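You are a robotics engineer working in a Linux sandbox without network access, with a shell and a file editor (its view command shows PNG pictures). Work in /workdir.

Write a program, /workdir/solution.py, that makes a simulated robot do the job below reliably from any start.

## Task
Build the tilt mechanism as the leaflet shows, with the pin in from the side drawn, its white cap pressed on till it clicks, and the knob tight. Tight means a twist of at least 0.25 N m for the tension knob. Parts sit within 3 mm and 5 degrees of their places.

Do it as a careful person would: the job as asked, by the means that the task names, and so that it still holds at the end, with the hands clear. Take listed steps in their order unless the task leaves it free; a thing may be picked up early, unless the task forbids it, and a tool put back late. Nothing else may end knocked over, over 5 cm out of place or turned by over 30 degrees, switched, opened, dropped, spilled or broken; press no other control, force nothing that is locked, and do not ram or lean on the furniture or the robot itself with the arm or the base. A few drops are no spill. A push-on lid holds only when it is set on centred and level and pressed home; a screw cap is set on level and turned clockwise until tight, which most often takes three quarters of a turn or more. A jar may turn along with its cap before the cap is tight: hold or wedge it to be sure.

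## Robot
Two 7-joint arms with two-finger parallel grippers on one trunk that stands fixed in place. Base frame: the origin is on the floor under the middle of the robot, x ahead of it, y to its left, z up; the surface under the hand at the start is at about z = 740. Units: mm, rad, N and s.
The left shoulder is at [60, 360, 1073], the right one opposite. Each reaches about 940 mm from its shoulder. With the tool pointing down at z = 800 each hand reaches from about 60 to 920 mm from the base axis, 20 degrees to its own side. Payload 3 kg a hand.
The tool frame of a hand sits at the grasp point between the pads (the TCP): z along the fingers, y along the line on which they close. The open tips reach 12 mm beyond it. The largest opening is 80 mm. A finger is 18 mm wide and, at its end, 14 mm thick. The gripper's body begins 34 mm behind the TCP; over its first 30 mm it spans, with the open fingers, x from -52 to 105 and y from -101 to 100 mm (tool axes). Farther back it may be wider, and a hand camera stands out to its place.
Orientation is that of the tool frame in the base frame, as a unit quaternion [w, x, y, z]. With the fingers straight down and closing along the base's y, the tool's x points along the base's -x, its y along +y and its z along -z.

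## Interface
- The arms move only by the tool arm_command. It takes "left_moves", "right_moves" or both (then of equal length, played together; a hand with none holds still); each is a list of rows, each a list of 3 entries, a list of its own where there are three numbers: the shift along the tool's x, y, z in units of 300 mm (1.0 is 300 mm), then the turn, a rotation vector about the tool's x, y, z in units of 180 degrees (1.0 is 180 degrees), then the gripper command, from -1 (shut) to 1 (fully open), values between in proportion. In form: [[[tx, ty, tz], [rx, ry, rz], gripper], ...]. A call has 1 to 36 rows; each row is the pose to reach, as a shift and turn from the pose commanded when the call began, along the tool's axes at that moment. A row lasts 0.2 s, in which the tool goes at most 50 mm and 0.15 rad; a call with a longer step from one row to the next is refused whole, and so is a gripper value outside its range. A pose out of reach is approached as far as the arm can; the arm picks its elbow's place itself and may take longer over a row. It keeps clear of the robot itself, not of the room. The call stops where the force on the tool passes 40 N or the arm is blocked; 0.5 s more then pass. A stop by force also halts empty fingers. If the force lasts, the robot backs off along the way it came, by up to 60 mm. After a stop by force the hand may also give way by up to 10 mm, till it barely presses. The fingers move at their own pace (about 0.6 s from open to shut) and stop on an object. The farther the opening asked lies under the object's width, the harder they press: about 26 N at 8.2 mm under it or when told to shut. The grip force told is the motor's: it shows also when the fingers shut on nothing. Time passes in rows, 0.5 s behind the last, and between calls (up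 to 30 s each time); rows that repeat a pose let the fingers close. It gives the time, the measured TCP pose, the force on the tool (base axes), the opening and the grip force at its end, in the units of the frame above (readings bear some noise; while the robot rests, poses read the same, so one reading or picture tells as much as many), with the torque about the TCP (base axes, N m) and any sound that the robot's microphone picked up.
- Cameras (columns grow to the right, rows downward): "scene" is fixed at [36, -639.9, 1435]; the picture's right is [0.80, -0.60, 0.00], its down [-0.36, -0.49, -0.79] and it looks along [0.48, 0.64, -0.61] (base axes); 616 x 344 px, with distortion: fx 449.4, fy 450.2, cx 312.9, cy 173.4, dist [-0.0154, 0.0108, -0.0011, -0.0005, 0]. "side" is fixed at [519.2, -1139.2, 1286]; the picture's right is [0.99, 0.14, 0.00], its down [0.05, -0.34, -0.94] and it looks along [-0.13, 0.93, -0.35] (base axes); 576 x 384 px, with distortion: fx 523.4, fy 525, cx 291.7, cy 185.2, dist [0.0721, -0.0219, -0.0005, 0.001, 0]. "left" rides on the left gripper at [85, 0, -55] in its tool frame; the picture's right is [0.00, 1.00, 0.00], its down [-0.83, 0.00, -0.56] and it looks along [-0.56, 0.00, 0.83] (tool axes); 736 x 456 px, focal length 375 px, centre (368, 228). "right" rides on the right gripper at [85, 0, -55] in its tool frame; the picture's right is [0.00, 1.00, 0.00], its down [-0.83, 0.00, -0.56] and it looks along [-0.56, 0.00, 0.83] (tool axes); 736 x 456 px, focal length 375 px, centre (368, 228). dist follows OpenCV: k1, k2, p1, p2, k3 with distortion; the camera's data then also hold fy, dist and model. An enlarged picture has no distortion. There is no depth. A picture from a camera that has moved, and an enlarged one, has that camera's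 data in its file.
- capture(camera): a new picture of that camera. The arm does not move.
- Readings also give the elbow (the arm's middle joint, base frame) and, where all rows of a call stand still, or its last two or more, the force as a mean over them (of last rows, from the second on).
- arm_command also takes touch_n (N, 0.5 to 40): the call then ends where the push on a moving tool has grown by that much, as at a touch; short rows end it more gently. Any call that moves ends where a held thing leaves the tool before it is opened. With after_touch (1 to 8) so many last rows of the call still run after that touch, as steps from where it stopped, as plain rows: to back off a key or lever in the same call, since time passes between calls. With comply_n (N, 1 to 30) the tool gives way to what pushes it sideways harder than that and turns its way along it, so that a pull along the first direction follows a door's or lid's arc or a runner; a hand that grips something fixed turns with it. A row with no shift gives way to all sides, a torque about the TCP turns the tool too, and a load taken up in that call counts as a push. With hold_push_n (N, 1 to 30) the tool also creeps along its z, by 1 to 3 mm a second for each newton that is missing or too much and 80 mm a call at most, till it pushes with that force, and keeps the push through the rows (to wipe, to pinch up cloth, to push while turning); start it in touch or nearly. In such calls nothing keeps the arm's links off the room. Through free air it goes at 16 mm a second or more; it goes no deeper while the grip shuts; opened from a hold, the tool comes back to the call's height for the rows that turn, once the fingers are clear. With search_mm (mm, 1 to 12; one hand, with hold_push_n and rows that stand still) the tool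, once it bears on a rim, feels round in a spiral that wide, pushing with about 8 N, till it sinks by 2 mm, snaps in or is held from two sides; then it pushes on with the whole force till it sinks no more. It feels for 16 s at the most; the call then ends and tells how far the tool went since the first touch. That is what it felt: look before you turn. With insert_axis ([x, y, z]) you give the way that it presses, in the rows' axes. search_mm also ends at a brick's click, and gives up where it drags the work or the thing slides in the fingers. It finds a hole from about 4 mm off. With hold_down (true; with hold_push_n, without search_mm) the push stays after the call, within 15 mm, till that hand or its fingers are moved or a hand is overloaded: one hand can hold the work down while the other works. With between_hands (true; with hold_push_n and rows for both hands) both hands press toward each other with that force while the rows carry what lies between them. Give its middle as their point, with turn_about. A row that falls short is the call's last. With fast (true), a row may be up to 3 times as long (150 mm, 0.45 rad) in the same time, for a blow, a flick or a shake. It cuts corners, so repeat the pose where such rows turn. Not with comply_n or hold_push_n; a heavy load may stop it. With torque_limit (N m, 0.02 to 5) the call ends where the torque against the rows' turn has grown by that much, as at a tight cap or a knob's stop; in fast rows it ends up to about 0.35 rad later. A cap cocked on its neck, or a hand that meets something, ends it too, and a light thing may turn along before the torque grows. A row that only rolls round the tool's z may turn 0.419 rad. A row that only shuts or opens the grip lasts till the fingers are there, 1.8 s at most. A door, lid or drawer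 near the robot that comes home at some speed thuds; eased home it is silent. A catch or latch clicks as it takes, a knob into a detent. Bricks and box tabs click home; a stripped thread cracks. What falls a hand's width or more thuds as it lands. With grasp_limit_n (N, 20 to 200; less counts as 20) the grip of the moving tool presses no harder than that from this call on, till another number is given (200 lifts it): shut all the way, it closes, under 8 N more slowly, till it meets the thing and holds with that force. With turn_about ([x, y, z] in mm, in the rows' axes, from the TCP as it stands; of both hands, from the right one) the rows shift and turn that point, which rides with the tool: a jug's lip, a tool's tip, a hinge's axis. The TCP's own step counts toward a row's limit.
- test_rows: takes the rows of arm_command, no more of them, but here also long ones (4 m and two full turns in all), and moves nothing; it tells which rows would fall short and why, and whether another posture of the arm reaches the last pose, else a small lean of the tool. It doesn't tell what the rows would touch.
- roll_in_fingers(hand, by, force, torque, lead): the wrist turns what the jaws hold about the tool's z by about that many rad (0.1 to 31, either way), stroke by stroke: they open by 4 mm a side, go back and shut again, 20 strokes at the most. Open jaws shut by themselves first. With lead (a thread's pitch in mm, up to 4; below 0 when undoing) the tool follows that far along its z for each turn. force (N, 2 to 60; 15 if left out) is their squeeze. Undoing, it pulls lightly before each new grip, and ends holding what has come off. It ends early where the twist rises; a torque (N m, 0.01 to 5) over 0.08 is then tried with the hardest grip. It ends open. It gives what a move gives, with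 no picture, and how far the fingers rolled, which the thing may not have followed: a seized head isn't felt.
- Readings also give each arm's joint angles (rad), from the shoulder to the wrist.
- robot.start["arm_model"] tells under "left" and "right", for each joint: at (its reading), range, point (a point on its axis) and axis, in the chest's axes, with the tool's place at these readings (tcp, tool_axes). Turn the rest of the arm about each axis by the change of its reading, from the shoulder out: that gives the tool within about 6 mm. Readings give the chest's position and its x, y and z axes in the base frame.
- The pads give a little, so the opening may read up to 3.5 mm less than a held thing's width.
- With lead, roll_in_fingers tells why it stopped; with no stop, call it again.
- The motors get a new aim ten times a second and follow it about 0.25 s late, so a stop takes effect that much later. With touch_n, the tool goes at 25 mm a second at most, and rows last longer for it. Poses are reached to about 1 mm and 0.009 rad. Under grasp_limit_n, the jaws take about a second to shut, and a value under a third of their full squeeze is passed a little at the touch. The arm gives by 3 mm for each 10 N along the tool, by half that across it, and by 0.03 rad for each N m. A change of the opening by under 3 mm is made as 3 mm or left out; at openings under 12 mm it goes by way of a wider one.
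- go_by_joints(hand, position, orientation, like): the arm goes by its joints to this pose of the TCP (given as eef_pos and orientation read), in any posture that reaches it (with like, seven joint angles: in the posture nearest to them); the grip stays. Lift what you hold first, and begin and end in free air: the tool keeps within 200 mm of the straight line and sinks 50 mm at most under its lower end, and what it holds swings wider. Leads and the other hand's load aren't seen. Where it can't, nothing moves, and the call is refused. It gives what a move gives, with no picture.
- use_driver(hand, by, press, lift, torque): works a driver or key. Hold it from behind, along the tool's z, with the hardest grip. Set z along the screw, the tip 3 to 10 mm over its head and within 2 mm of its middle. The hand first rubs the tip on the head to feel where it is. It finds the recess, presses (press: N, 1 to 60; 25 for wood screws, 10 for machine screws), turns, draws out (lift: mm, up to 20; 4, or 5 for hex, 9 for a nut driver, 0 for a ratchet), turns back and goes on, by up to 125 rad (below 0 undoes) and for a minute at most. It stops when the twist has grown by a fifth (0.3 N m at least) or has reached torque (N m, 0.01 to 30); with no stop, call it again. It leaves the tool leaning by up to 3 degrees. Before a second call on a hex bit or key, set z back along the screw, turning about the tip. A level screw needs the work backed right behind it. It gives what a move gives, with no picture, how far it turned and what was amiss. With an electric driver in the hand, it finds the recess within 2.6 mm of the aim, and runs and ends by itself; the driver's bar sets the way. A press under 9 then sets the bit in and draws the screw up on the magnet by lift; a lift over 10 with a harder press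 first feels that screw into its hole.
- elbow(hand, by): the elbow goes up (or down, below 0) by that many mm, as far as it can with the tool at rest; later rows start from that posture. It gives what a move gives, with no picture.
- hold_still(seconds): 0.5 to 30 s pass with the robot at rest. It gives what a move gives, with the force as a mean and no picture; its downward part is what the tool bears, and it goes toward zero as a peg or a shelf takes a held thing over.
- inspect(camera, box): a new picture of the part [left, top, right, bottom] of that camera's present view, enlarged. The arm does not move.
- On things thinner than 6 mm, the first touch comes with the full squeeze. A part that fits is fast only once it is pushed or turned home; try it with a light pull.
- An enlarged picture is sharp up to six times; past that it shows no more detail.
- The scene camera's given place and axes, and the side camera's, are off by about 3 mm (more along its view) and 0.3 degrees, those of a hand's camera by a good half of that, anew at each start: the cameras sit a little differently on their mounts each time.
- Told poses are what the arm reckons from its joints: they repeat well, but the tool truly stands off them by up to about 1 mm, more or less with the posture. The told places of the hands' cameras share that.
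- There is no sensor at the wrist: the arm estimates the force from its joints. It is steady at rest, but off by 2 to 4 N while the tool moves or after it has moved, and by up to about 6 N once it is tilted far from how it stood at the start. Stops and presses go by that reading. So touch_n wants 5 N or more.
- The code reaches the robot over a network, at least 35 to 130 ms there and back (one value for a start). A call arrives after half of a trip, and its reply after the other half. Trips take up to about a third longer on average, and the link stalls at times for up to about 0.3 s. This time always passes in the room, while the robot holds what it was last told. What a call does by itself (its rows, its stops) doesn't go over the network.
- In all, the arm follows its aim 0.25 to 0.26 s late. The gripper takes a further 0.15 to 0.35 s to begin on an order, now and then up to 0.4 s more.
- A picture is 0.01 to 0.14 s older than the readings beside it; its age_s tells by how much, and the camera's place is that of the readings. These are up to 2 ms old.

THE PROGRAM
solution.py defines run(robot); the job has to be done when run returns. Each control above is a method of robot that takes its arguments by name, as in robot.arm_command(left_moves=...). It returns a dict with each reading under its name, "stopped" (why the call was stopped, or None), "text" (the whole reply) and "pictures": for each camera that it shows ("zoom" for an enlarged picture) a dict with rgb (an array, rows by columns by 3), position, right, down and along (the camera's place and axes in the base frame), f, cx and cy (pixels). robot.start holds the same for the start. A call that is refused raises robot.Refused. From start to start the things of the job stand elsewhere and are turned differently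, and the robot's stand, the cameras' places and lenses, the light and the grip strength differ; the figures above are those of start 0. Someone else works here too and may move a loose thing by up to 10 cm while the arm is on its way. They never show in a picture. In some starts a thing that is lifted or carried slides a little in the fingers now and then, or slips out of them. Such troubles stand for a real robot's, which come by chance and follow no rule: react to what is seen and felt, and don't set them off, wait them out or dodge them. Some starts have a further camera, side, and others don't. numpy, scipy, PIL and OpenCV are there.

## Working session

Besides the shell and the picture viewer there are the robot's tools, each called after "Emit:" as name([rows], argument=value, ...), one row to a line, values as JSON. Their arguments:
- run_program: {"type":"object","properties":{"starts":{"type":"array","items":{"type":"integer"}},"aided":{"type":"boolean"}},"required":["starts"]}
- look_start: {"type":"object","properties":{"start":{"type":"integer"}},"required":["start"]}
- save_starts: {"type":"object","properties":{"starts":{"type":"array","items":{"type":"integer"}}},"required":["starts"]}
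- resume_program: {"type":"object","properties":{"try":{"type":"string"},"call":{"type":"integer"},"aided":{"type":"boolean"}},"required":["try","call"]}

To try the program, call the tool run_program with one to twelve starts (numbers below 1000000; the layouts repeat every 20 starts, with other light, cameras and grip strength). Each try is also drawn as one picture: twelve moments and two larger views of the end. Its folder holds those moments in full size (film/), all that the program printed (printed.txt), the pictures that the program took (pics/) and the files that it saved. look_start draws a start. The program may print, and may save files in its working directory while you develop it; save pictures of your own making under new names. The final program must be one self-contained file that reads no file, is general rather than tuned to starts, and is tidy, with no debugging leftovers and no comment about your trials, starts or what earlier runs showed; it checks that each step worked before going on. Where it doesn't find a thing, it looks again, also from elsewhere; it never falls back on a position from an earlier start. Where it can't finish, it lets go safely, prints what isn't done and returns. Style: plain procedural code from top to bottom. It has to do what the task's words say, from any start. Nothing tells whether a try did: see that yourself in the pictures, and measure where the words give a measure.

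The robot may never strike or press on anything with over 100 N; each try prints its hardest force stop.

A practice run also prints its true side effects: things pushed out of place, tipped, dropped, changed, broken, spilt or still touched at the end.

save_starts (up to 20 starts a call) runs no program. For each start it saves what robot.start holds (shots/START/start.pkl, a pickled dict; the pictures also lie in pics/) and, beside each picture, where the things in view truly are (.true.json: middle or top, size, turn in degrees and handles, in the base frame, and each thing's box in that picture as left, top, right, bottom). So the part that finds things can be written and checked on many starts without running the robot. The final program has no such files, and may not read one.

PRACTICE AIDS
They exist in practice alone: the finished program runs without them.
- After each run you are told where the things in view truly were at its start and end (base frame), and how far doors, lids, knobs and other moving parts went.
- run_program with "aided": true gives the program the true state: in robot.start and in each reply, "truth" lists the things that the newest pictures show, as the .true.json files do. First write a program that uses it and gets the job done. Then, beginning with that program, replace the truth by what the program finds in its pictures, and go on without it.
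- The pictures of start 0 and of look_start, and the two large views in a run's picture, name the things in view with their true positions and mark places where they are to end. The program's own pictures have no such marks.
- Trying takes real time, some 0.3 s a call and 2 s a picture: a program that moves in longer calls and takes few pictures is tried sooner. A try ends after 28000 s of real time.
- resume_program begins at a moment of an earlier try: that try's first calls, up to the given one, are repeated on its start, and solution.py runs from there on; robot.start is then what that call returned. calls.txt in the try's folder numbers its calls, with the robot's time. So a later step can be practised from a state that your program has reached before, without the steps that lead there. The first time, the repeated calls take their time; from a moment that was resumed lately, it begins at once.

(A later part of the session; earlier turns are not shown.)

```bash
cd /workdir && cat debug.py inject.py stress.py build.sh ed.py; cat t16.py; cat t18.py; ls runs | tail -30
```

```text
# ================= development only
_fit, _call, _see, _attempt, _plan, _count = fit, call, see, attempt, plan_pick, [0, 0]
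np.set_printoptions(precision=2, suppress=True, linewidth=200)
_log = open("log.txt", "w", buffering=1)
_last = {}


def log(*a):
    print(*a, file=_log)


def fit(views, shape, guess, slack, others=(), reach=4.0):
    T, share, n = _fit(views, shape, guess, slack, others, reach)
    _last.setdefault("fits", []).append((round(float(share), 2), n))
    _last.update(view=views[0], others=others)
    return T, share, n


def see(hand, name, guess, *a, **k):
    _last["fits"] = []
    T, share = _see(hand, name, guess, *a, **k)
    _count[0] += 1
    rel = six(inv(plate()) @ T) * (1, 1, 1, 57.3, 57.3, 57.3) if state.places["plate"] and name != "plate" and length((T - plate())[:2, 3]) < 130 else ""
    log(f"   see {_count[0]:03d} {hand[0]} {name} {share:.2f}", " ".join("%.2f/%d" % f for f in sorted(_last["fits"])[::-1][:3]) if len(_last["fits"]) > 1 else "", "up %s" % T[2, :3] if T[2, 2] < 0.99 else "", "at", T[:3, 3], "yaw %.1f" % np.degrees(yaw_of(T)),
        "moved", six(inv(guess) @ T) * (1, 1, 1, 57.3, 57.3, 57.3), rel)
    view = _last["view"]
    im = (255 * (view["soft"] / 255) ** 0.7).astype(np.uint8).copy()
    for u, v in project(view, apply(T, visible_edges(view, shape_of(hand, name), T, _last["others"])[:, :3])):
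        cv2.circle(im, (int(u * 8), int(v * 8)), 8, (255, 0, 255), -1, cv2.LINE_AA, 3)
    im = im[::-1, ::-1, ::-1].copy()
    cv2.putText(im, f"{_count[0]:03d} {name} {share:.2f}", (5, 20), 0, 0.7, (0, 255, 255), 2)
    cv2.imwrite(f"fit_{_count[0]:03d}.jpg", im)
    return T, share


def call(control, **arguments):
    _count[1] += 1
    r = _call(control, **arguments)
    if control not in ("capture", "inspect", "test_rows"):
        extra = [l for l in r["text"].split("\n") if not l.startswith(("left_", "right_", "chest", "time_s", "truth", "left joints", "right joints"))]
        for h in [h for h in SIDE if h + "_moves" in arguments or arguments.get("hand") == h or control == "hold_still" and h == getattr(state, "turning_hand", "")]:
            T = tool(h)
            log(f"      [{_count[1]} t={r['time_s']:.0f}] {h[0]} {len(arguments[h + '_moves']) if h + '_moves' in arguments else control}", T[:3, 3].round(1), "yaw %.0f" % np.degrees(np.arctan2(-T[0, 1], T[1, 1])), "F", np.array(r[h + "_force"]),
                "Mz", r[h + "_torque"][2], "o", r[h + "_opening"], "g", r[h + "_finger_force"], "q", np.array(r[h + "_joint angles"])[[0, 1, 2, 6]], "Ey", round(r[h + "_elbow"][1]),
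                {k: v for k, v in arguments.items() if not k.endswith("moves") and k not in ("position", "orientation", "like", "seconds", "hand")} or "", " | ".join(extra)[:300])
    return r


def plan_pick(name, *a):
    p = _plan(name, *a)
    G = p.place @ p.grip
    log("  plan", name, p.hand, "ready" if p.ready else "RELAY", "cost %.2f" % p.cost, p.place[:3, 3], "up", p.place[2, :3], "gap %.1f" % clearance(G, hand_boxes(PARTS[name].width, PARTS[name].width + JAW_ROOM), obstacles(but=p.place)), "tilt %.2f" % np.arcsin(G[2, 0]), "last", p.last_tilt)
    return p


def attempt(what, step, *arguments):
    import pickle
    log("=====", what, "after call", _count[1])
    pickle.dump({k: v for k, v in vars(state).items() if k != "robot"}, open(f"state_{_count[1]}.pkl", "wb"))

    def logged(*a):
        try:
            step(*a)
        except Setback as why:
            log("!!!!! SETBACK", why)
            raise
        except Exception:
            import traceback
            log("!!!!! FAULT", traceback.format_exc())
            print("FAULT", traceback.format_exc())
            raise
    return _attempt(what, logged, *arguments)


# ================= development only: practice drops.  /workdir/inject.txt: one line per run, "name:phase[:share] ... [stop=N]"
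import fcntl, inspect
with open("/workdir/inject.txt", "r+") as _f:
    fcntl.flock(_f, fcntl.LOCK_EX)
    _lines = _f.read().strip().split("\n")
    _f.seek(0); _f.truncate(); _f.write("\n".join(_lines[1:]) + "\n")
_todo = [w.split(":") for w in _lines[0].split() if ":" in w]
print("INJECT", _lines[0])
for w in _lines[0].split():
    if w.startswith("stop="):
        STEPS[:] = STEPS[:int(w[5:])]
    if w == "noturn":
        def straddle_knob(hand):
            raise SystemExit
_follow = follow


def follow(ways, **options):
    names = [f.function for f in inspect.stack()[1:6]]
    phase = ("lift" if "rise" in names else "mid" if names[0] == "travel" else
             "hover" if "creep" in names else "low" if names[0] == "move" and names[1] in ("lower_onto", "slide_in") else "")
    for hand, poses in ways.items():
        job = next((j for j in _todo if hand in state.held and j[0] == state.held[hand].name and j[1] == phase), None)
        if job and "clear_hands" not in names:
            _todo.remove(job)
            log("##### INJECT", job)
            k = max(1, int(len(poses) * float((job + [0.5])[2])))
            held = state.held.pop(hand)
            if k > 1:
                _follow({hand: poses[:k - 1]}, **options)
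            if len(job) > 3:
                back = tool(hand)
                move({hand: shifted(back @ pose(turn=(0, -float(job[3]), 0)), (0, 0, 25))})
                set_jaws(hand, opening(hand) + 20)
                move({hand: shifted(tool(hand), (0, 0, 40))})
                move({hand: shifted(back, (0, 0, 60))})
            else:
                state.jaws[hand] = min(80, opening(hand) + 8)
                _follow({hand: (poses[k - 1:] + poses[-1:] * 3)[:3]}, **options)
            state.slipped[held.name] = hand, tool(hand) @ held.pose
            raise Setback(f"the {held.name} was dropped for practice")
    return _follow(ways, **options)


# ================= development only: repeated drops, "name*count[*maxshare]"
_left = {w.split("*")[0]: [int(w.split("*")[1]), float((w.split("*") + [1])[2])] for w in _lines[0].split() if "*" in w}
_src, _open, _fetch, _attempt2 = {}, {}, fetch, attempt
_rng = np.random.default_rng()


def fetch(name, target, grips=None, hands=SIDE):
    hand = _fetch(name, target, grips, hands)
    if name in _open:
        log("##### RECOVERED", name, "in %.0f s" % (state.reading["time_s"] - _open.pop(name)))
    if name in _left and _left[name][0] and not any(j[0] == name for j in _todo):
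        _left[name][0] -= 1
        held = state.held[hand]
        if name in _src:
            src = _src[name]
            back = src @ inv(held.pose) if name in CRADLES else shifted(tool(hand), (src - tool(hand) @ held.pose)[:3, 3])
            back = shifted(back, (0, 0, 20))
            if posture(hand, back) is not None and wrist(hand, back)[0] < 700 and length((back - rest_pose(OTHER[hand]))[:2, 3]) > 230:
                approach(hand, back)
        _src.setdefault(name, held.source)
        _todo.append([name, "mid", round(_rng.uniform(0, _left[name][1]), 2)])
        _open[name] = state.reading["time_s"]
    return hand


def attempt(what, step, *a):
    while True:
        dropped = []

        def guarded(*a):
            try:
                step(*a)
            except Setback as why:
                if "practice" not in str(why):
                    raise
                dropped.append(1)
                clear_hands()
        ok = _attempt2(what, guarded, *a)
        if not (ok and dropped):
            return ok
#!/bin/bash
cd /workdir; cat p1_geom.py p2_parts.py p3_arm.py p4_find.py p5_job.py "$@" > solution.py; python -m py_compile solution.py && python -m pyflakes solution.py 2>/dev/null; wc -l solution.py
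def sub(f, a, b, n=1):
    s = open(f).read(); assert s.count(a) == n, (f, a, s.count(a)); open(f, 'w').write(s.replace(a, b))
def redef(f, name, text):
    """replace a top-level def by text (empty: delete)"""
    import re
    s = open(f).read(); m = re.search(rf'^def {name}\(.*?(?=\n\n\n|\Z)', s, re.S | re.M); assert m, name
    end = m.end() + (3 if not text and s[m.end():m.end()+3] == '\n\n\n' else 0)
    out = s[:m.start()] + text.strip('\n') + s[end:]
    open(f, 'w').write(out if out.endswith('\n') else out + '\n')
exec(open("plan.py").read())
import time
np.set_printoptions(precision=2)
def setup(k):
    d = copy.deepcopy(L[k]); P = d['places']
    f = d['fixed']; 
    vars(state).update(places=P, cradles={n: P[n][0] for n in CRADLES}, leaflet=f[(f[:,0] > P['mat'][0][0,3] + 150)], held={}, built=[], slipped={}, tried=[], headroom=0, reading=pickle.load(open(f'shots/{k}/start.pkl','rb')))
if __name__ == '__main__':
  rng = np.random.default_rng(0)
  for k in range(20):
    out = []
    for name, pitch in (('spring', PI/2), ('cover', PI/2), ('cup', PI), ('cap', PI/2), ('cap', 0), ('pin', .07), ('knob', .7)):
        setup(k); W = work_place(); state.places['plate'] = [W]; state.places['stop'] = []; state.places['housing'] = []
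        state.built = [('stop', s) for s in SEATS['stops']] + [('housing', SEATS['housing'])]
        P = state.places[name][0]; state.places[name] = []
        near = cKDTree(obstacles()[:, :2])
        while True:
            at = P[:2,3] + rng.normal(size=2) * 50
            T = settled(name, resting(name, flat(*at, 0, rng.uniform(0, 2*PI)) @ pose(turn=(0, pitch, 0)) @ pose(-MIDDLES[name])))
            if near.query(cloud(SHAPES[name], T)[:, :2])[0].min() > 5: break
        state.places[name] = [T]; target = W @ SEATS[name] @ pose((0,0,PARTS[name].drop)); hands = {'pin': ['left'], 'cap': ['right']}.get(name, SIDE); grips = PARTS[name].grips
        t0 = time.time()
        try: p = plan_pick(name, target, grips, hands)
        except Setback as e: out.append(f'{name} NONE'); continue
        G = p.place @ p.grip; s = f"{name} {p.hand[0]} c{p.cost:.1f}"
        if not p.ready:
            taken = inv(G) @ T; state.places[name] = []
            lean = np.eye(4) if p.last_tilt is None else pose(turn=six(down((0, 0, 0), 0, p.last_tilt) @ taken)[3:])
            pts = obstacles()
            Q = next((Q for most in (2,5) for Q in free_places(name, lean) if easiest(p.hand, name, [off_ground(name, Q @ inv(taken))], pts)[0] < most and plan_grasp(name, [resting(name, level(Q))], target, grips, hands).cost < DETOUR), None)
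            s += ' %.2f>%s' % (np.arcsin(G[2,0]), p.last_tilt and round(p.last_tilt,2)) + (' NOSPOT' if Q is None else ' drop%.0f' % (off_ground(name, Q @ inv(taken)) - Q @ inv(taken))[2,3])
        if time.time() - t0 > 5: s += ' %.0fs' % (time.time() - t0)
        out.append(s)
    print(k, ' | '.join(out))
exec(open("t16.py").read().split("if __name__")[0])
# planned costs of the normal job
for k in range(20):
    setup(k); out = []; W = work_place()
    for name, seat in [('plate', None), ('stop', SEATS['stops'][0]), ('stop', SEATS['stops'][1])] + [(n, SEATS[n]) for n in ('housing', 'pin', 'cap', 'cup', 'spring', 'cover', 'knob')]:
        target = W if seat is None else W @ seat @ pose((0,0,PARTS[name].drop))
        hands = {'pin': ['left'], 'cap': ['right']}.get(name, SIDE); grips = PARTS[name].grips[:1 if name == 'knob' else 9]
        try: p = plan_pick(name, target, grips, hands); out.append(f"{name[:3]} {p.hand[0]}{'' if p.ready else '*'}{p.cost:.1f}"); forget(name, p.place)
        except Setback: out.append(f'{name} NONE'); state.places[name] = []
        if seat is None: state.places['plate'] = [W]
        else: state.built.append((name, seat))
    print(k, ' '.join(out))
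032_start313
032_start314
032_start315
032_start316
032_start317
032_start318
032_start319
032_start320
032_start322
032_start326
032_start333
032_start334
033_start314
033_start340
033_start341
033_start342
033_start343
033_start345
033_start346
033_start348
033_start352
033_start355
033_start357
033_start359
034_start342
034_start343
034_start346
034_start348
034_start355
034_start359
```

```bash
cd /workdir && cat t26.py t22.py sr.py kl.py; grep -n "falls short" runs/034_start355/log.txt | head -5; ls runs/034_start355 | grep -v fit_ | head -20
```

```text
exec(open('t22.py').read().split("if __name__")[0])
def lying(name, T):
    head, tip = ground(apply(level(T), [(0, 0, 0), (70, 0, 0)])) + (9, 4)
    return at_height(level(T), head) @ pose(turn=(0, (head - tip) / 70, 0))
for run, T0, lo in (('034_start348', flat(459.5, 43, 749, np.radians(-60)), 420), ('034_start343', flat(453.5, 62.6, 749, np.radians(-60.5)), 178)):
    st = sorted(glob.glob(f'runs/{run}/state_*.pkl'), key=lambda s: int(s.split('_')[-1][:-4]))[-1]
    vars(state).update(pickle.load(open(st, 'rb')))
    fs = sorted(glob.glob(f'runs/{run}/pics/*_zoom.png'), key=lambda f: int(f.split('/')[-1].split('_')[0])); print(run, len(fs), fs[-1])
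    n = 0
    for fn in fs:
        if int(fn.split('/')[-1].split('_')[0]) < lo: continue
        d = load(fn); v = make_view(d)
        uv = project(v, apply(T0, [[-14, 0, 0], [70, 0, 0]]))
        if not ((uv > 0) & (uv < v['size'])).all(): continue
        hand = 'left' if v['T'][1, 3] > -100 else 'right'; cam = state.cameras[hand]
        v = make_view(d, (v['T'] @ inv(cam.mount))[:3, :3] @ cam.shift)
        A = fit([v], SHAPES['pin'], lying('pin', T0), [2.5, 2.5, 2.5, 0, .05, .05], (), 5)
        B = fit([v], SHAPES['pin'], lying('pin', T0), [2.5, 2.5, .1, 0, .002, .05], (), 5)
        C = fit([v], SHAPES['pin'], lying('pin', T0 @ pose((14, 0, 0))), [2.5, 2.5, .1, 0, .002, .05], (), 5)
        print(fn[-13:], hand[0], 'cam', v['T'][:3, 3].round(), 'free %.2f' % A[1], A[0][:3, 3], 'laid %.2f' % B[1], B[0][:3, 3], 'slid %.2f' % C[1])
        draw(v, SHAPES['pin'], B[0], f'/tmp/c{n}{run[-1]}.jpg'); n += 1
        if n > 9: break
import glob, json, pickle, time, sys
from PIL import Image
exec(compile(''.join(open(f).read() for f in ['p1_geom.py','p2_parts.py','p3_arm.py','p4_find.py','p5_job.py']), 'lib', 'exec'))
np.set_printoptions(precision=2, suppress=True, linewidth=200)
def load(fn):
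    d = json.load(open(fn[:-4] + '.json')); d['rgb'] = np.array(Image.open(fn).convert('RGB')); return d
def draw(view, shape, T, out):
    im = (255 * (view["soft"] / 255) ** 0.7).astype(np.uint8).copy()
    for u, v in project(view, apply(T, visible_edges(view, shape, T)[:, :3])):
        cv2.circle(im, (int(u * 8), int(v * 8)), 8, (255, 0, 255), -1, cv2.LINE_AA, 3)
    cv2.imwrite(out, im[::-1, ::-1, ::-1])
if __name__ == '__main__':
    run = '033_start359'
    vars(state).update(pickle.load(open(f'runs/{run}/state_187.pkl', 'rb')))
    print(state.cradles['pin'][:3, 3], yaw_of(state.cradles['pin']))
    C = [prism(rectangle(-25, 89, -20, 20), -30, -19, gap=1), prism(rectangle(5, 15, -9, 9), -19, -1, gap=1), prism(rectangle(53, 63, -9, 9), -19, -1, gap=1)]
    fs = sorted(glob.glob(f'runs/{run}/pics/*_zoom.png'))
    print([f[-12:-9] for f in fs])
    for k, fn in enumerate([f for f in fs if f[-12:-9] in ('137', '141','163','179','180', '181')]):
        v = make_view(load(fn))
        T, s, n = fit([v], C[:1], state.cradles['pin'], [3,3,.3,.004,.004,.02], reach=6)
        print(fn, T[:3,3], s)
        draw(v, C, T, f'/tmp/c{k}.jpg')
"""sr.py RUNPREFIX : one line per practice drop"""
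import sys, glob, re
for f in sorted(glob.glob(f'/workdir/runs/{sys.argv[1]}*/log.txt')):
    print(f.split('/')[-2], open(f.replace('log.txt', 'printed.txt')).read().strip().split('\n')[-1][:60] if glob.glob(f.replace('log.txt', 'printed.txt')) else '')
    cur = None; last = 0
    for l in open(f):
        m = re.match(r'\s+see (\d+)', l)
        if m: last = int(m.group(1))
        if l.startswith('##### INJECT'):
            if cur: print('   ', cur, 'UNRESOLVED')
            cur = '%s %s @%d:' % (*re.findall(r"'(\w+)', '\w+', '?([\d.]+)", l)[0], last + 1); prev = None
        elif cur and l.startswith('  plan'):
            w = l.split(); up = re.search(r'up \[([^]]*)\]', l).group(1).split(); z = re.search(r'\[([^]]*)\]', l).group(1).split()[2]
            s = '%s%s' % (w[2][0], '' if w[3] == 'ready' else 'R')
            if (s, round(float(up[2]), 1)) != prev: cur += ' %s%.0f(z%.0f u%.1f)' % (s, float(w[5]), float(z) - 740, float(up[2]))
            else: cur += '.'
            prev = s, round(float(up[2]), 1)
        elif l.startswith('!!!!!'):
            t = re.sub(r'the |SETBACK |!!!!! ', '', l.strip())[:28]
            if cur: cur += f' [{t}]'; prev = None
            else: print('    -- @%d' % last, t)
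        elif 'passed its limit' in l:
            if cur: cur += ' FORCE'
            else: print('    -- @%d FORCE' % last)
        elif cur and l.startswith('##### RECOVERED'):
            print('   ', cur, l.split(' in ')[1].strip()); cur = None
    if cur: print('   ', cur, 'UNRESOLVED')
"""kl.py RUN [pattern] : compact log, hold_still lines collapsed to their Mz"""
import sys, re, glob
f = glob.glob(f'/workdir/runs/{sys.argv[1]}*/log.txt')[0]
pat = sys.argv[2] if len(sys.argv) > 2 else '===== the knob'
skip = int(sys.argv[3]) if len(sys.argv) > 3 else 0
n = int(sys.argv[4]) if len(sys.argv) > 4 else 200
L = open(f).read(); L = L[L.index(pat):].split('\n')
out, mz = [], []
for l in L:
    l = re.sub(r' +', ' ', l).replace('[ ', '[')
    if 'hold_still' in l:
        mz.append(float(re.search(r'Mz ([-\d.]+)', l).group(1))); continue
    if mz: out.append('     Mz ' + ' '.join('%.2f' % m for m in mz)); mz = []
    l = re.sub(r' q \[[^]]*\] Ey [-\d]+', '', l)
    l = re.sub(r'stops so far: \d+, the hardest at \d+ N( \| )?', '', l)
    l = re.sub(r"\{'grasp_limit_n': (\d+)\}", r'G\1', l); l = re.sub(r"\{'touch_n': (\d+)\}", r'T\1', l)
    l = re.sub(r"\{'hold_push_n': (\d+)\}", r'P\1', l); l = re.sub(r"\{'by': ([\d.]{1,4}).*?\}", r'by \1', l)
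    l = re.sub(r'the force on the tool changed by as much.*', 'TOUCH', l); l = re.sub(r'the force on the tool passed its limit.*', 'FORCE STOP', l)
    l = re.sub(r' moved \[[^]]*\]', '', l)
    out.append(l[:200])
print('\n'.join(out[skip:skip + n]))
463:!!!!! SETBACK the right hand falls short
474:!!!!! SETBACK the right hand falls short
486:!!!!! SETBACK the right hand falls short
498:!!!!! SETBACK the right hand falls short
510:!!!!! SETBACK the right hand falls short
calls.txt
film
film.png
log.txt
pics
printed.txt
solution.py
state_101.pkl
state_126.pkl
state_144.pkl
state_175.pkl
state_2.pkl
state_204.pkl
state_287.pkl
state_329.pkl
state_33.pkl
state_350.pkl
state_400.pkl
state_499.pkl
state_52.pkl
```

```bash
cd /workdir && sed -n 440,480p runs/034_start355/log.txt | cut -c1-230
```

```text
   see 112 l cap 0.55 0.55/157 0.52/161 0.52/159 up [-0.55  0.07  0.83] at [726.69   0.65 731.32] yaw 180.0 moved [ -0.81  -4.62  -8.68 -51.58   6.89 170.89] 
   see 113 l cap 0.45 0.45/131 0.40/168 0.38/169 up [ 0.29 -0.04  0.96] at [771.78 -66.1  731.65] yaw -120.2 moved [   7.74  -23.23   -8.35  -19.01   -7.96 -119.44] 
   see 114 l cap 0.48 0.50/169 0.49/163 0.48/197  at [ 875.85 -100.08  756.25] yaw 73.0 moved [-6.23 23.31 16.25  4.09 -7.12 72.87] 
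   see 115 r cap 0.56 0.56/158 0.56/158 0.56/157 up [-1.    0.   -0.02] at [517.76 -81.06 743.59] yaw -10.0 moved [  -1.11  -22.66    3.59  128.4    -0.22 -125.98] 
   see 116 r cap 0.52 0.52/155 0.51/155 0.51/154 up [ 0.83 -0.48 -0.27] at [615.62  -2.65 754.87] yaw 89.6 moved [-12.47 -15.36  14.87 -49.38 -93.62   2.97] [ 29.14 -42.69  11.62 -49.13 -93.76   3.19]
      [410 t=513] l 6 [ 551.1  387.2 1059.8] yaw -0 F [-0.5  1.   1. ] Mz -0.02 o 79.5 g 0.0 q [-0.02 -0.12 -0.04 -0.05] Ey 364  right hand out of reach, approached as far as the arm can: row 1 (row 1: joint 5, 6 at its end (1 is 
      [410 t=513] r 6 [514.5 -91.3 864.2] yaw 85 F [-0.2  1.4 -3. ] Mz 0.18 o 29.0 g 0.0 q [0.23 0.58 0.17 1.76] Ey -290  right hand out of reach, approached as far as the arm can: row 1 (row 1: joint 5, 6 at its end (1 is at the 
      [411 t=514] l 13 [ 517.4  321.3 1060.2] yaw 0 F [ 0.6 -0.1  0. ] Mz 0.05 o 79.5 g 0.1 q [ 0.04 -0.15  0.03  0.07] Ey 356  right hand out of reach, approached as far as the arm can: row 2 (row 2: joint 5, 6 at its end (1 is a
      [411 t=514] r 13 [507.9 -98.9 877.4] yaw 78 F [-1.5  1.4 -0.9] Mz 0.21 o 29.0 g 0.1 q [0.35 0.52 0.06 1.93] Ey -276  right hand out of reach, approached as far as the arm can: row 2 (row 2: joint 5, 6 at its end (1 is at the
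   see 117 l cap 0.83 0.83/83 0.68/60 0.65/82  at [ 925.45 -191.45  768.8 ] yaw 43.7 moved [-5.61  0.53 -0.2   0.    0.05 -6.29] 
   see 118 l cap 0.54 0.54/162 0.49/153 0.48/196 up [-0.26  0.02  0.96] at [ 866.59 -113.7   756.77] yaw 53.9 moved [-16.89  22.85  16.77  -6.08  14.71  53.42] 
   see 119 l cap 0.36 0.36/168 0.34/196 0.33/196 up [-0.25  0.    0.97] at [743.81 -33.37 763.36] yaw -88.3 moved [-19.57  14.57  23.36  11.08  11.22 -87.83] 
   see 120 l cap 0.54 0.54/160 0.54/159 0.37/142 up [-0.58 -0.07  0.81] at [720.03  19.25 740.76] yaw -179.5 moved [  -9.36    2.84    0.76   54.17    7.1  -169.57] 
   see 121 r cap 0.40 0.41/137 0.40/168 0.40/167  at [787.03  -9.44 730.63] yaw 74.4 moved [13.94 13.94 -9.37 -0.89  1.89 74.43] 
   see 122 r cap 0.81 0.81/168 0.81/168 0.80/168  at [517.26 -71.28 749.76] yaw 89.7 moved [-1.77 -3.53  9.76 -0.09 -0.03 89.68] 
   see 123 r cap 0.80 0.80/168 0.57/154 0.53/122  at [517.28 -71.27 749.73] yaw 89.7 moved [-0.58  0.13  0.74 -0.    0.02 -0.01] 
  plan cap right ready cost 2.30 [517.28 -71.27 749.73] up [0. 0. 1.] gap 20.0 tilt -0.33 last None
      [421 t=530] l 3 [ 540.7  419.6 1050.2] yaw -0 F [-3.  -0.1 -0.7] Mz 0.11 o 79.5 g 0.1 q [-0.04 -0.17 -0.08 -0.12] Ey 368  
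      [422 t=531] r 4 [509.  -95.3 870.2] yaw 82 F [-0.2  2.4  0.9] Mz 0.23 o 80.0 g 0.1 q [0.27 0.55 0.15 1.87] Ey -285  right hand out of reach, approached as far as the arm can: row 2 (row 2: joint 5, 6 at its end (1 is at the 
      [423 t=532] r 2 [509.2 -93.9 868.7] yaw 82 F [-1.2  1.4 -0.2] Mz 0.14 o 80.0 g 0.0 q [0.26 0.56 0.16 1.86] Ey -286  right hand out of reach, approached as far as the arm can: row 1 (row 1: joint 5, 6 at its end (1 is at the 
      [424 t=533] r 2 [508.7 -93.2 867.6] yaw 83 F [-1.2  1.6 -0.3] Mz 0.06 o 80.0 g 0.0 q [0.25 0.56 0.17 1.83] Ey -288  right hand out of reach, approached as far as the arm can: row 1 (row 1: joint 5, 6 at its end (1 is at the 
      [425 t=534] r 1 [509.3 -92.7 866.4] yaw 84 F [-1.5  1.4 -0.7] Mz 0.0 o 80.0 g 0.1 q [0.24 0.57 0.18 1.81] Ey -289  right hand out of reach, approached as far as the arm can: row 1 (row 1: joint 5, 6 at its end (1 is at the s
      [426 t=534] r 1 [509.6 -91.9 865.5] yaw 85 F [-1.   2.4 -0.5] Mz 0.0 o 80.0 g 0.1 q [0.23 0.57 0.19 1.79] Ey -291  right hand out of reach, approached as far as the arm can: row 1 (row 1: joint 5, 6 at its end (1 is at the s
!!!!! SETBACK the right hand falls short
      [427 t=536] l 2 [ 540.3  420.7 1050.3] yaw -0 F [-0.4  0.3 -0.7] Mz -0.01 o 79.5 g 0.2 q [-0.04 -0.17 -0.08 -0.12] Ey 368 {'grasp_limit_n': 200} 
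      [428 t=537] l 2 [ 540.4  420.7 1050.3] yaw -0 F [-0.4  0.3 -0.8] Mz -0.01 o 79.5 g 0.1 q [-0.04 -0.17 -0.08 -0.12] Ey 368 {'grasp_limit_n': 200} 
      [429 t=538] r 2 [509.6 -91.9 865.5] yaw 84 F [-1.   2.5 -0.4] Mz -0.01 o 80.0 g 0.1 q [0.23 0.57 0.19 1.79] Ey -291 {'grasp_limit_n': 200} 
      [430 t=539] r 2 [509.6 -91.9 865.5] yaw 84 F [-1.   2.4 -0.5] Mz -0.01 o 80.0 g 0.0 q [0.23 0.57 0.19 1.79] Ey -291 {'grasp_limit_n': 200} 
  plan cap right ready cost 4.27 [517.28 -71.27 749.73] up [0. 0. 1.] gap 20.0 tilt -0.33 last None
      [431 t=540] r 3 [509.3 -91.1 864.8] yaw 85 F [-1.3  2.1 -0.5] Mz 0.01 o 80.0 g 0.0 q [0.22 0.57 0.2  1.78] Ey -293  right hand out of reach, approached as far as the arm can: row 1 (row 1: joint 5, 6 at its end (1 is at the 
      [432 t=541] r 1 [509.3 -91.2 864. ] yaw 85 F [-0.6  1.8 -0.8] Mz 0.13 o 80.0 g 0.0 q [0.21 0.58 0.21 1.77] Ey -293  right hand out of reach, approached as far as the arm can: row 1 (row 1: joint 5, 6 at its end (1 is at the 
      [433 t=542] r 1 [509.1 -90.  863.5] yaw 86 F [-0.8  2.  -2.4] Mz 0.09 o 80.0 g 0.0 q [0.21 0.58 0.21 1.76] Ey -292  right hand out of reach, approached as far as the arm can: row 1 (row 1: joint 5, 6 at its end (1 is at the 
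      [434 t=542] r 1 [509.3 -89.9 862.6] yaw 86 F [-1.1  2.1 -1.2] Mz 0.04 o 80.0 g 0.1 q [0.21 0.58 0.21 1.76] Ey -292  right hand out of reach, approached as far as the arm can: row 1 (row 1: joint 5, 6 at its end (1 is at the 
      [435 t=543] r 1 [509.3 -90.  862.5] yaw 86 F [-0.3  2.3 -0.2] Mz 0.04 o 80.0 g 0.1 q [0.2  0.59 0.22 1.75] Ey -294  right hand out of reach, approached as far as the arm can: row 1 (row 1: joint 5, 6 at its end (1 is at the 
!!!!! SETBACK the right hand falls short
      [436 t=544] l 2 [ 540.3  420.7 1050.3] yaw -0 F [-0.6  1.4 -0.8] Mz -0.03 o 79.5 g 0.1 q [-0.04 -0.17 -0.08 -0.12] Ey 368 {'grasp_limit_n': 200} 
      [437 t=545] l 2 [ 540.4  420.7 1050.3] yaw -0 F [-0.6  1.3 -0.7] Mz -0.03 o 79.5 g 0.1 q [-0.04 -0.17 -0.08 -0.12] Ey 368 {'grasp_limit_n': 200} 
      [438 t=546] r 2 [509.3 -90.  862.7] yaw 86 F [-0.3  2.4 -0.1] Mz 0.03 o 80.0 g 0.0 q [0.2  0.59 0.22 1.75] Ey -294 {'grasp_limit_n': 200} 
      [439 t=548] r 1 [509.  -90.1 865.3] yaw 86 F [-0.8  2.3 -1. ] Mz 0.0 o 80.0 g 0.2 q [0.19 0.58 0.22 1.74] Ey -296  
      [440 t=548] r 2 [508.9 -90.1 865.2] yaw 86 F [-0.7  2.4 -1. ] Mz -0.01 o 80.0 g 0.1 q [0.19 0.58 0.22 1.74] Ey -296 {'grasp_limit_n': 200} 
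  plan cap right ready cost 6.27 [517.28 -71.27 749.73] up [0. 0. 1.] gap 20.0 tilt -0.33 last None
```

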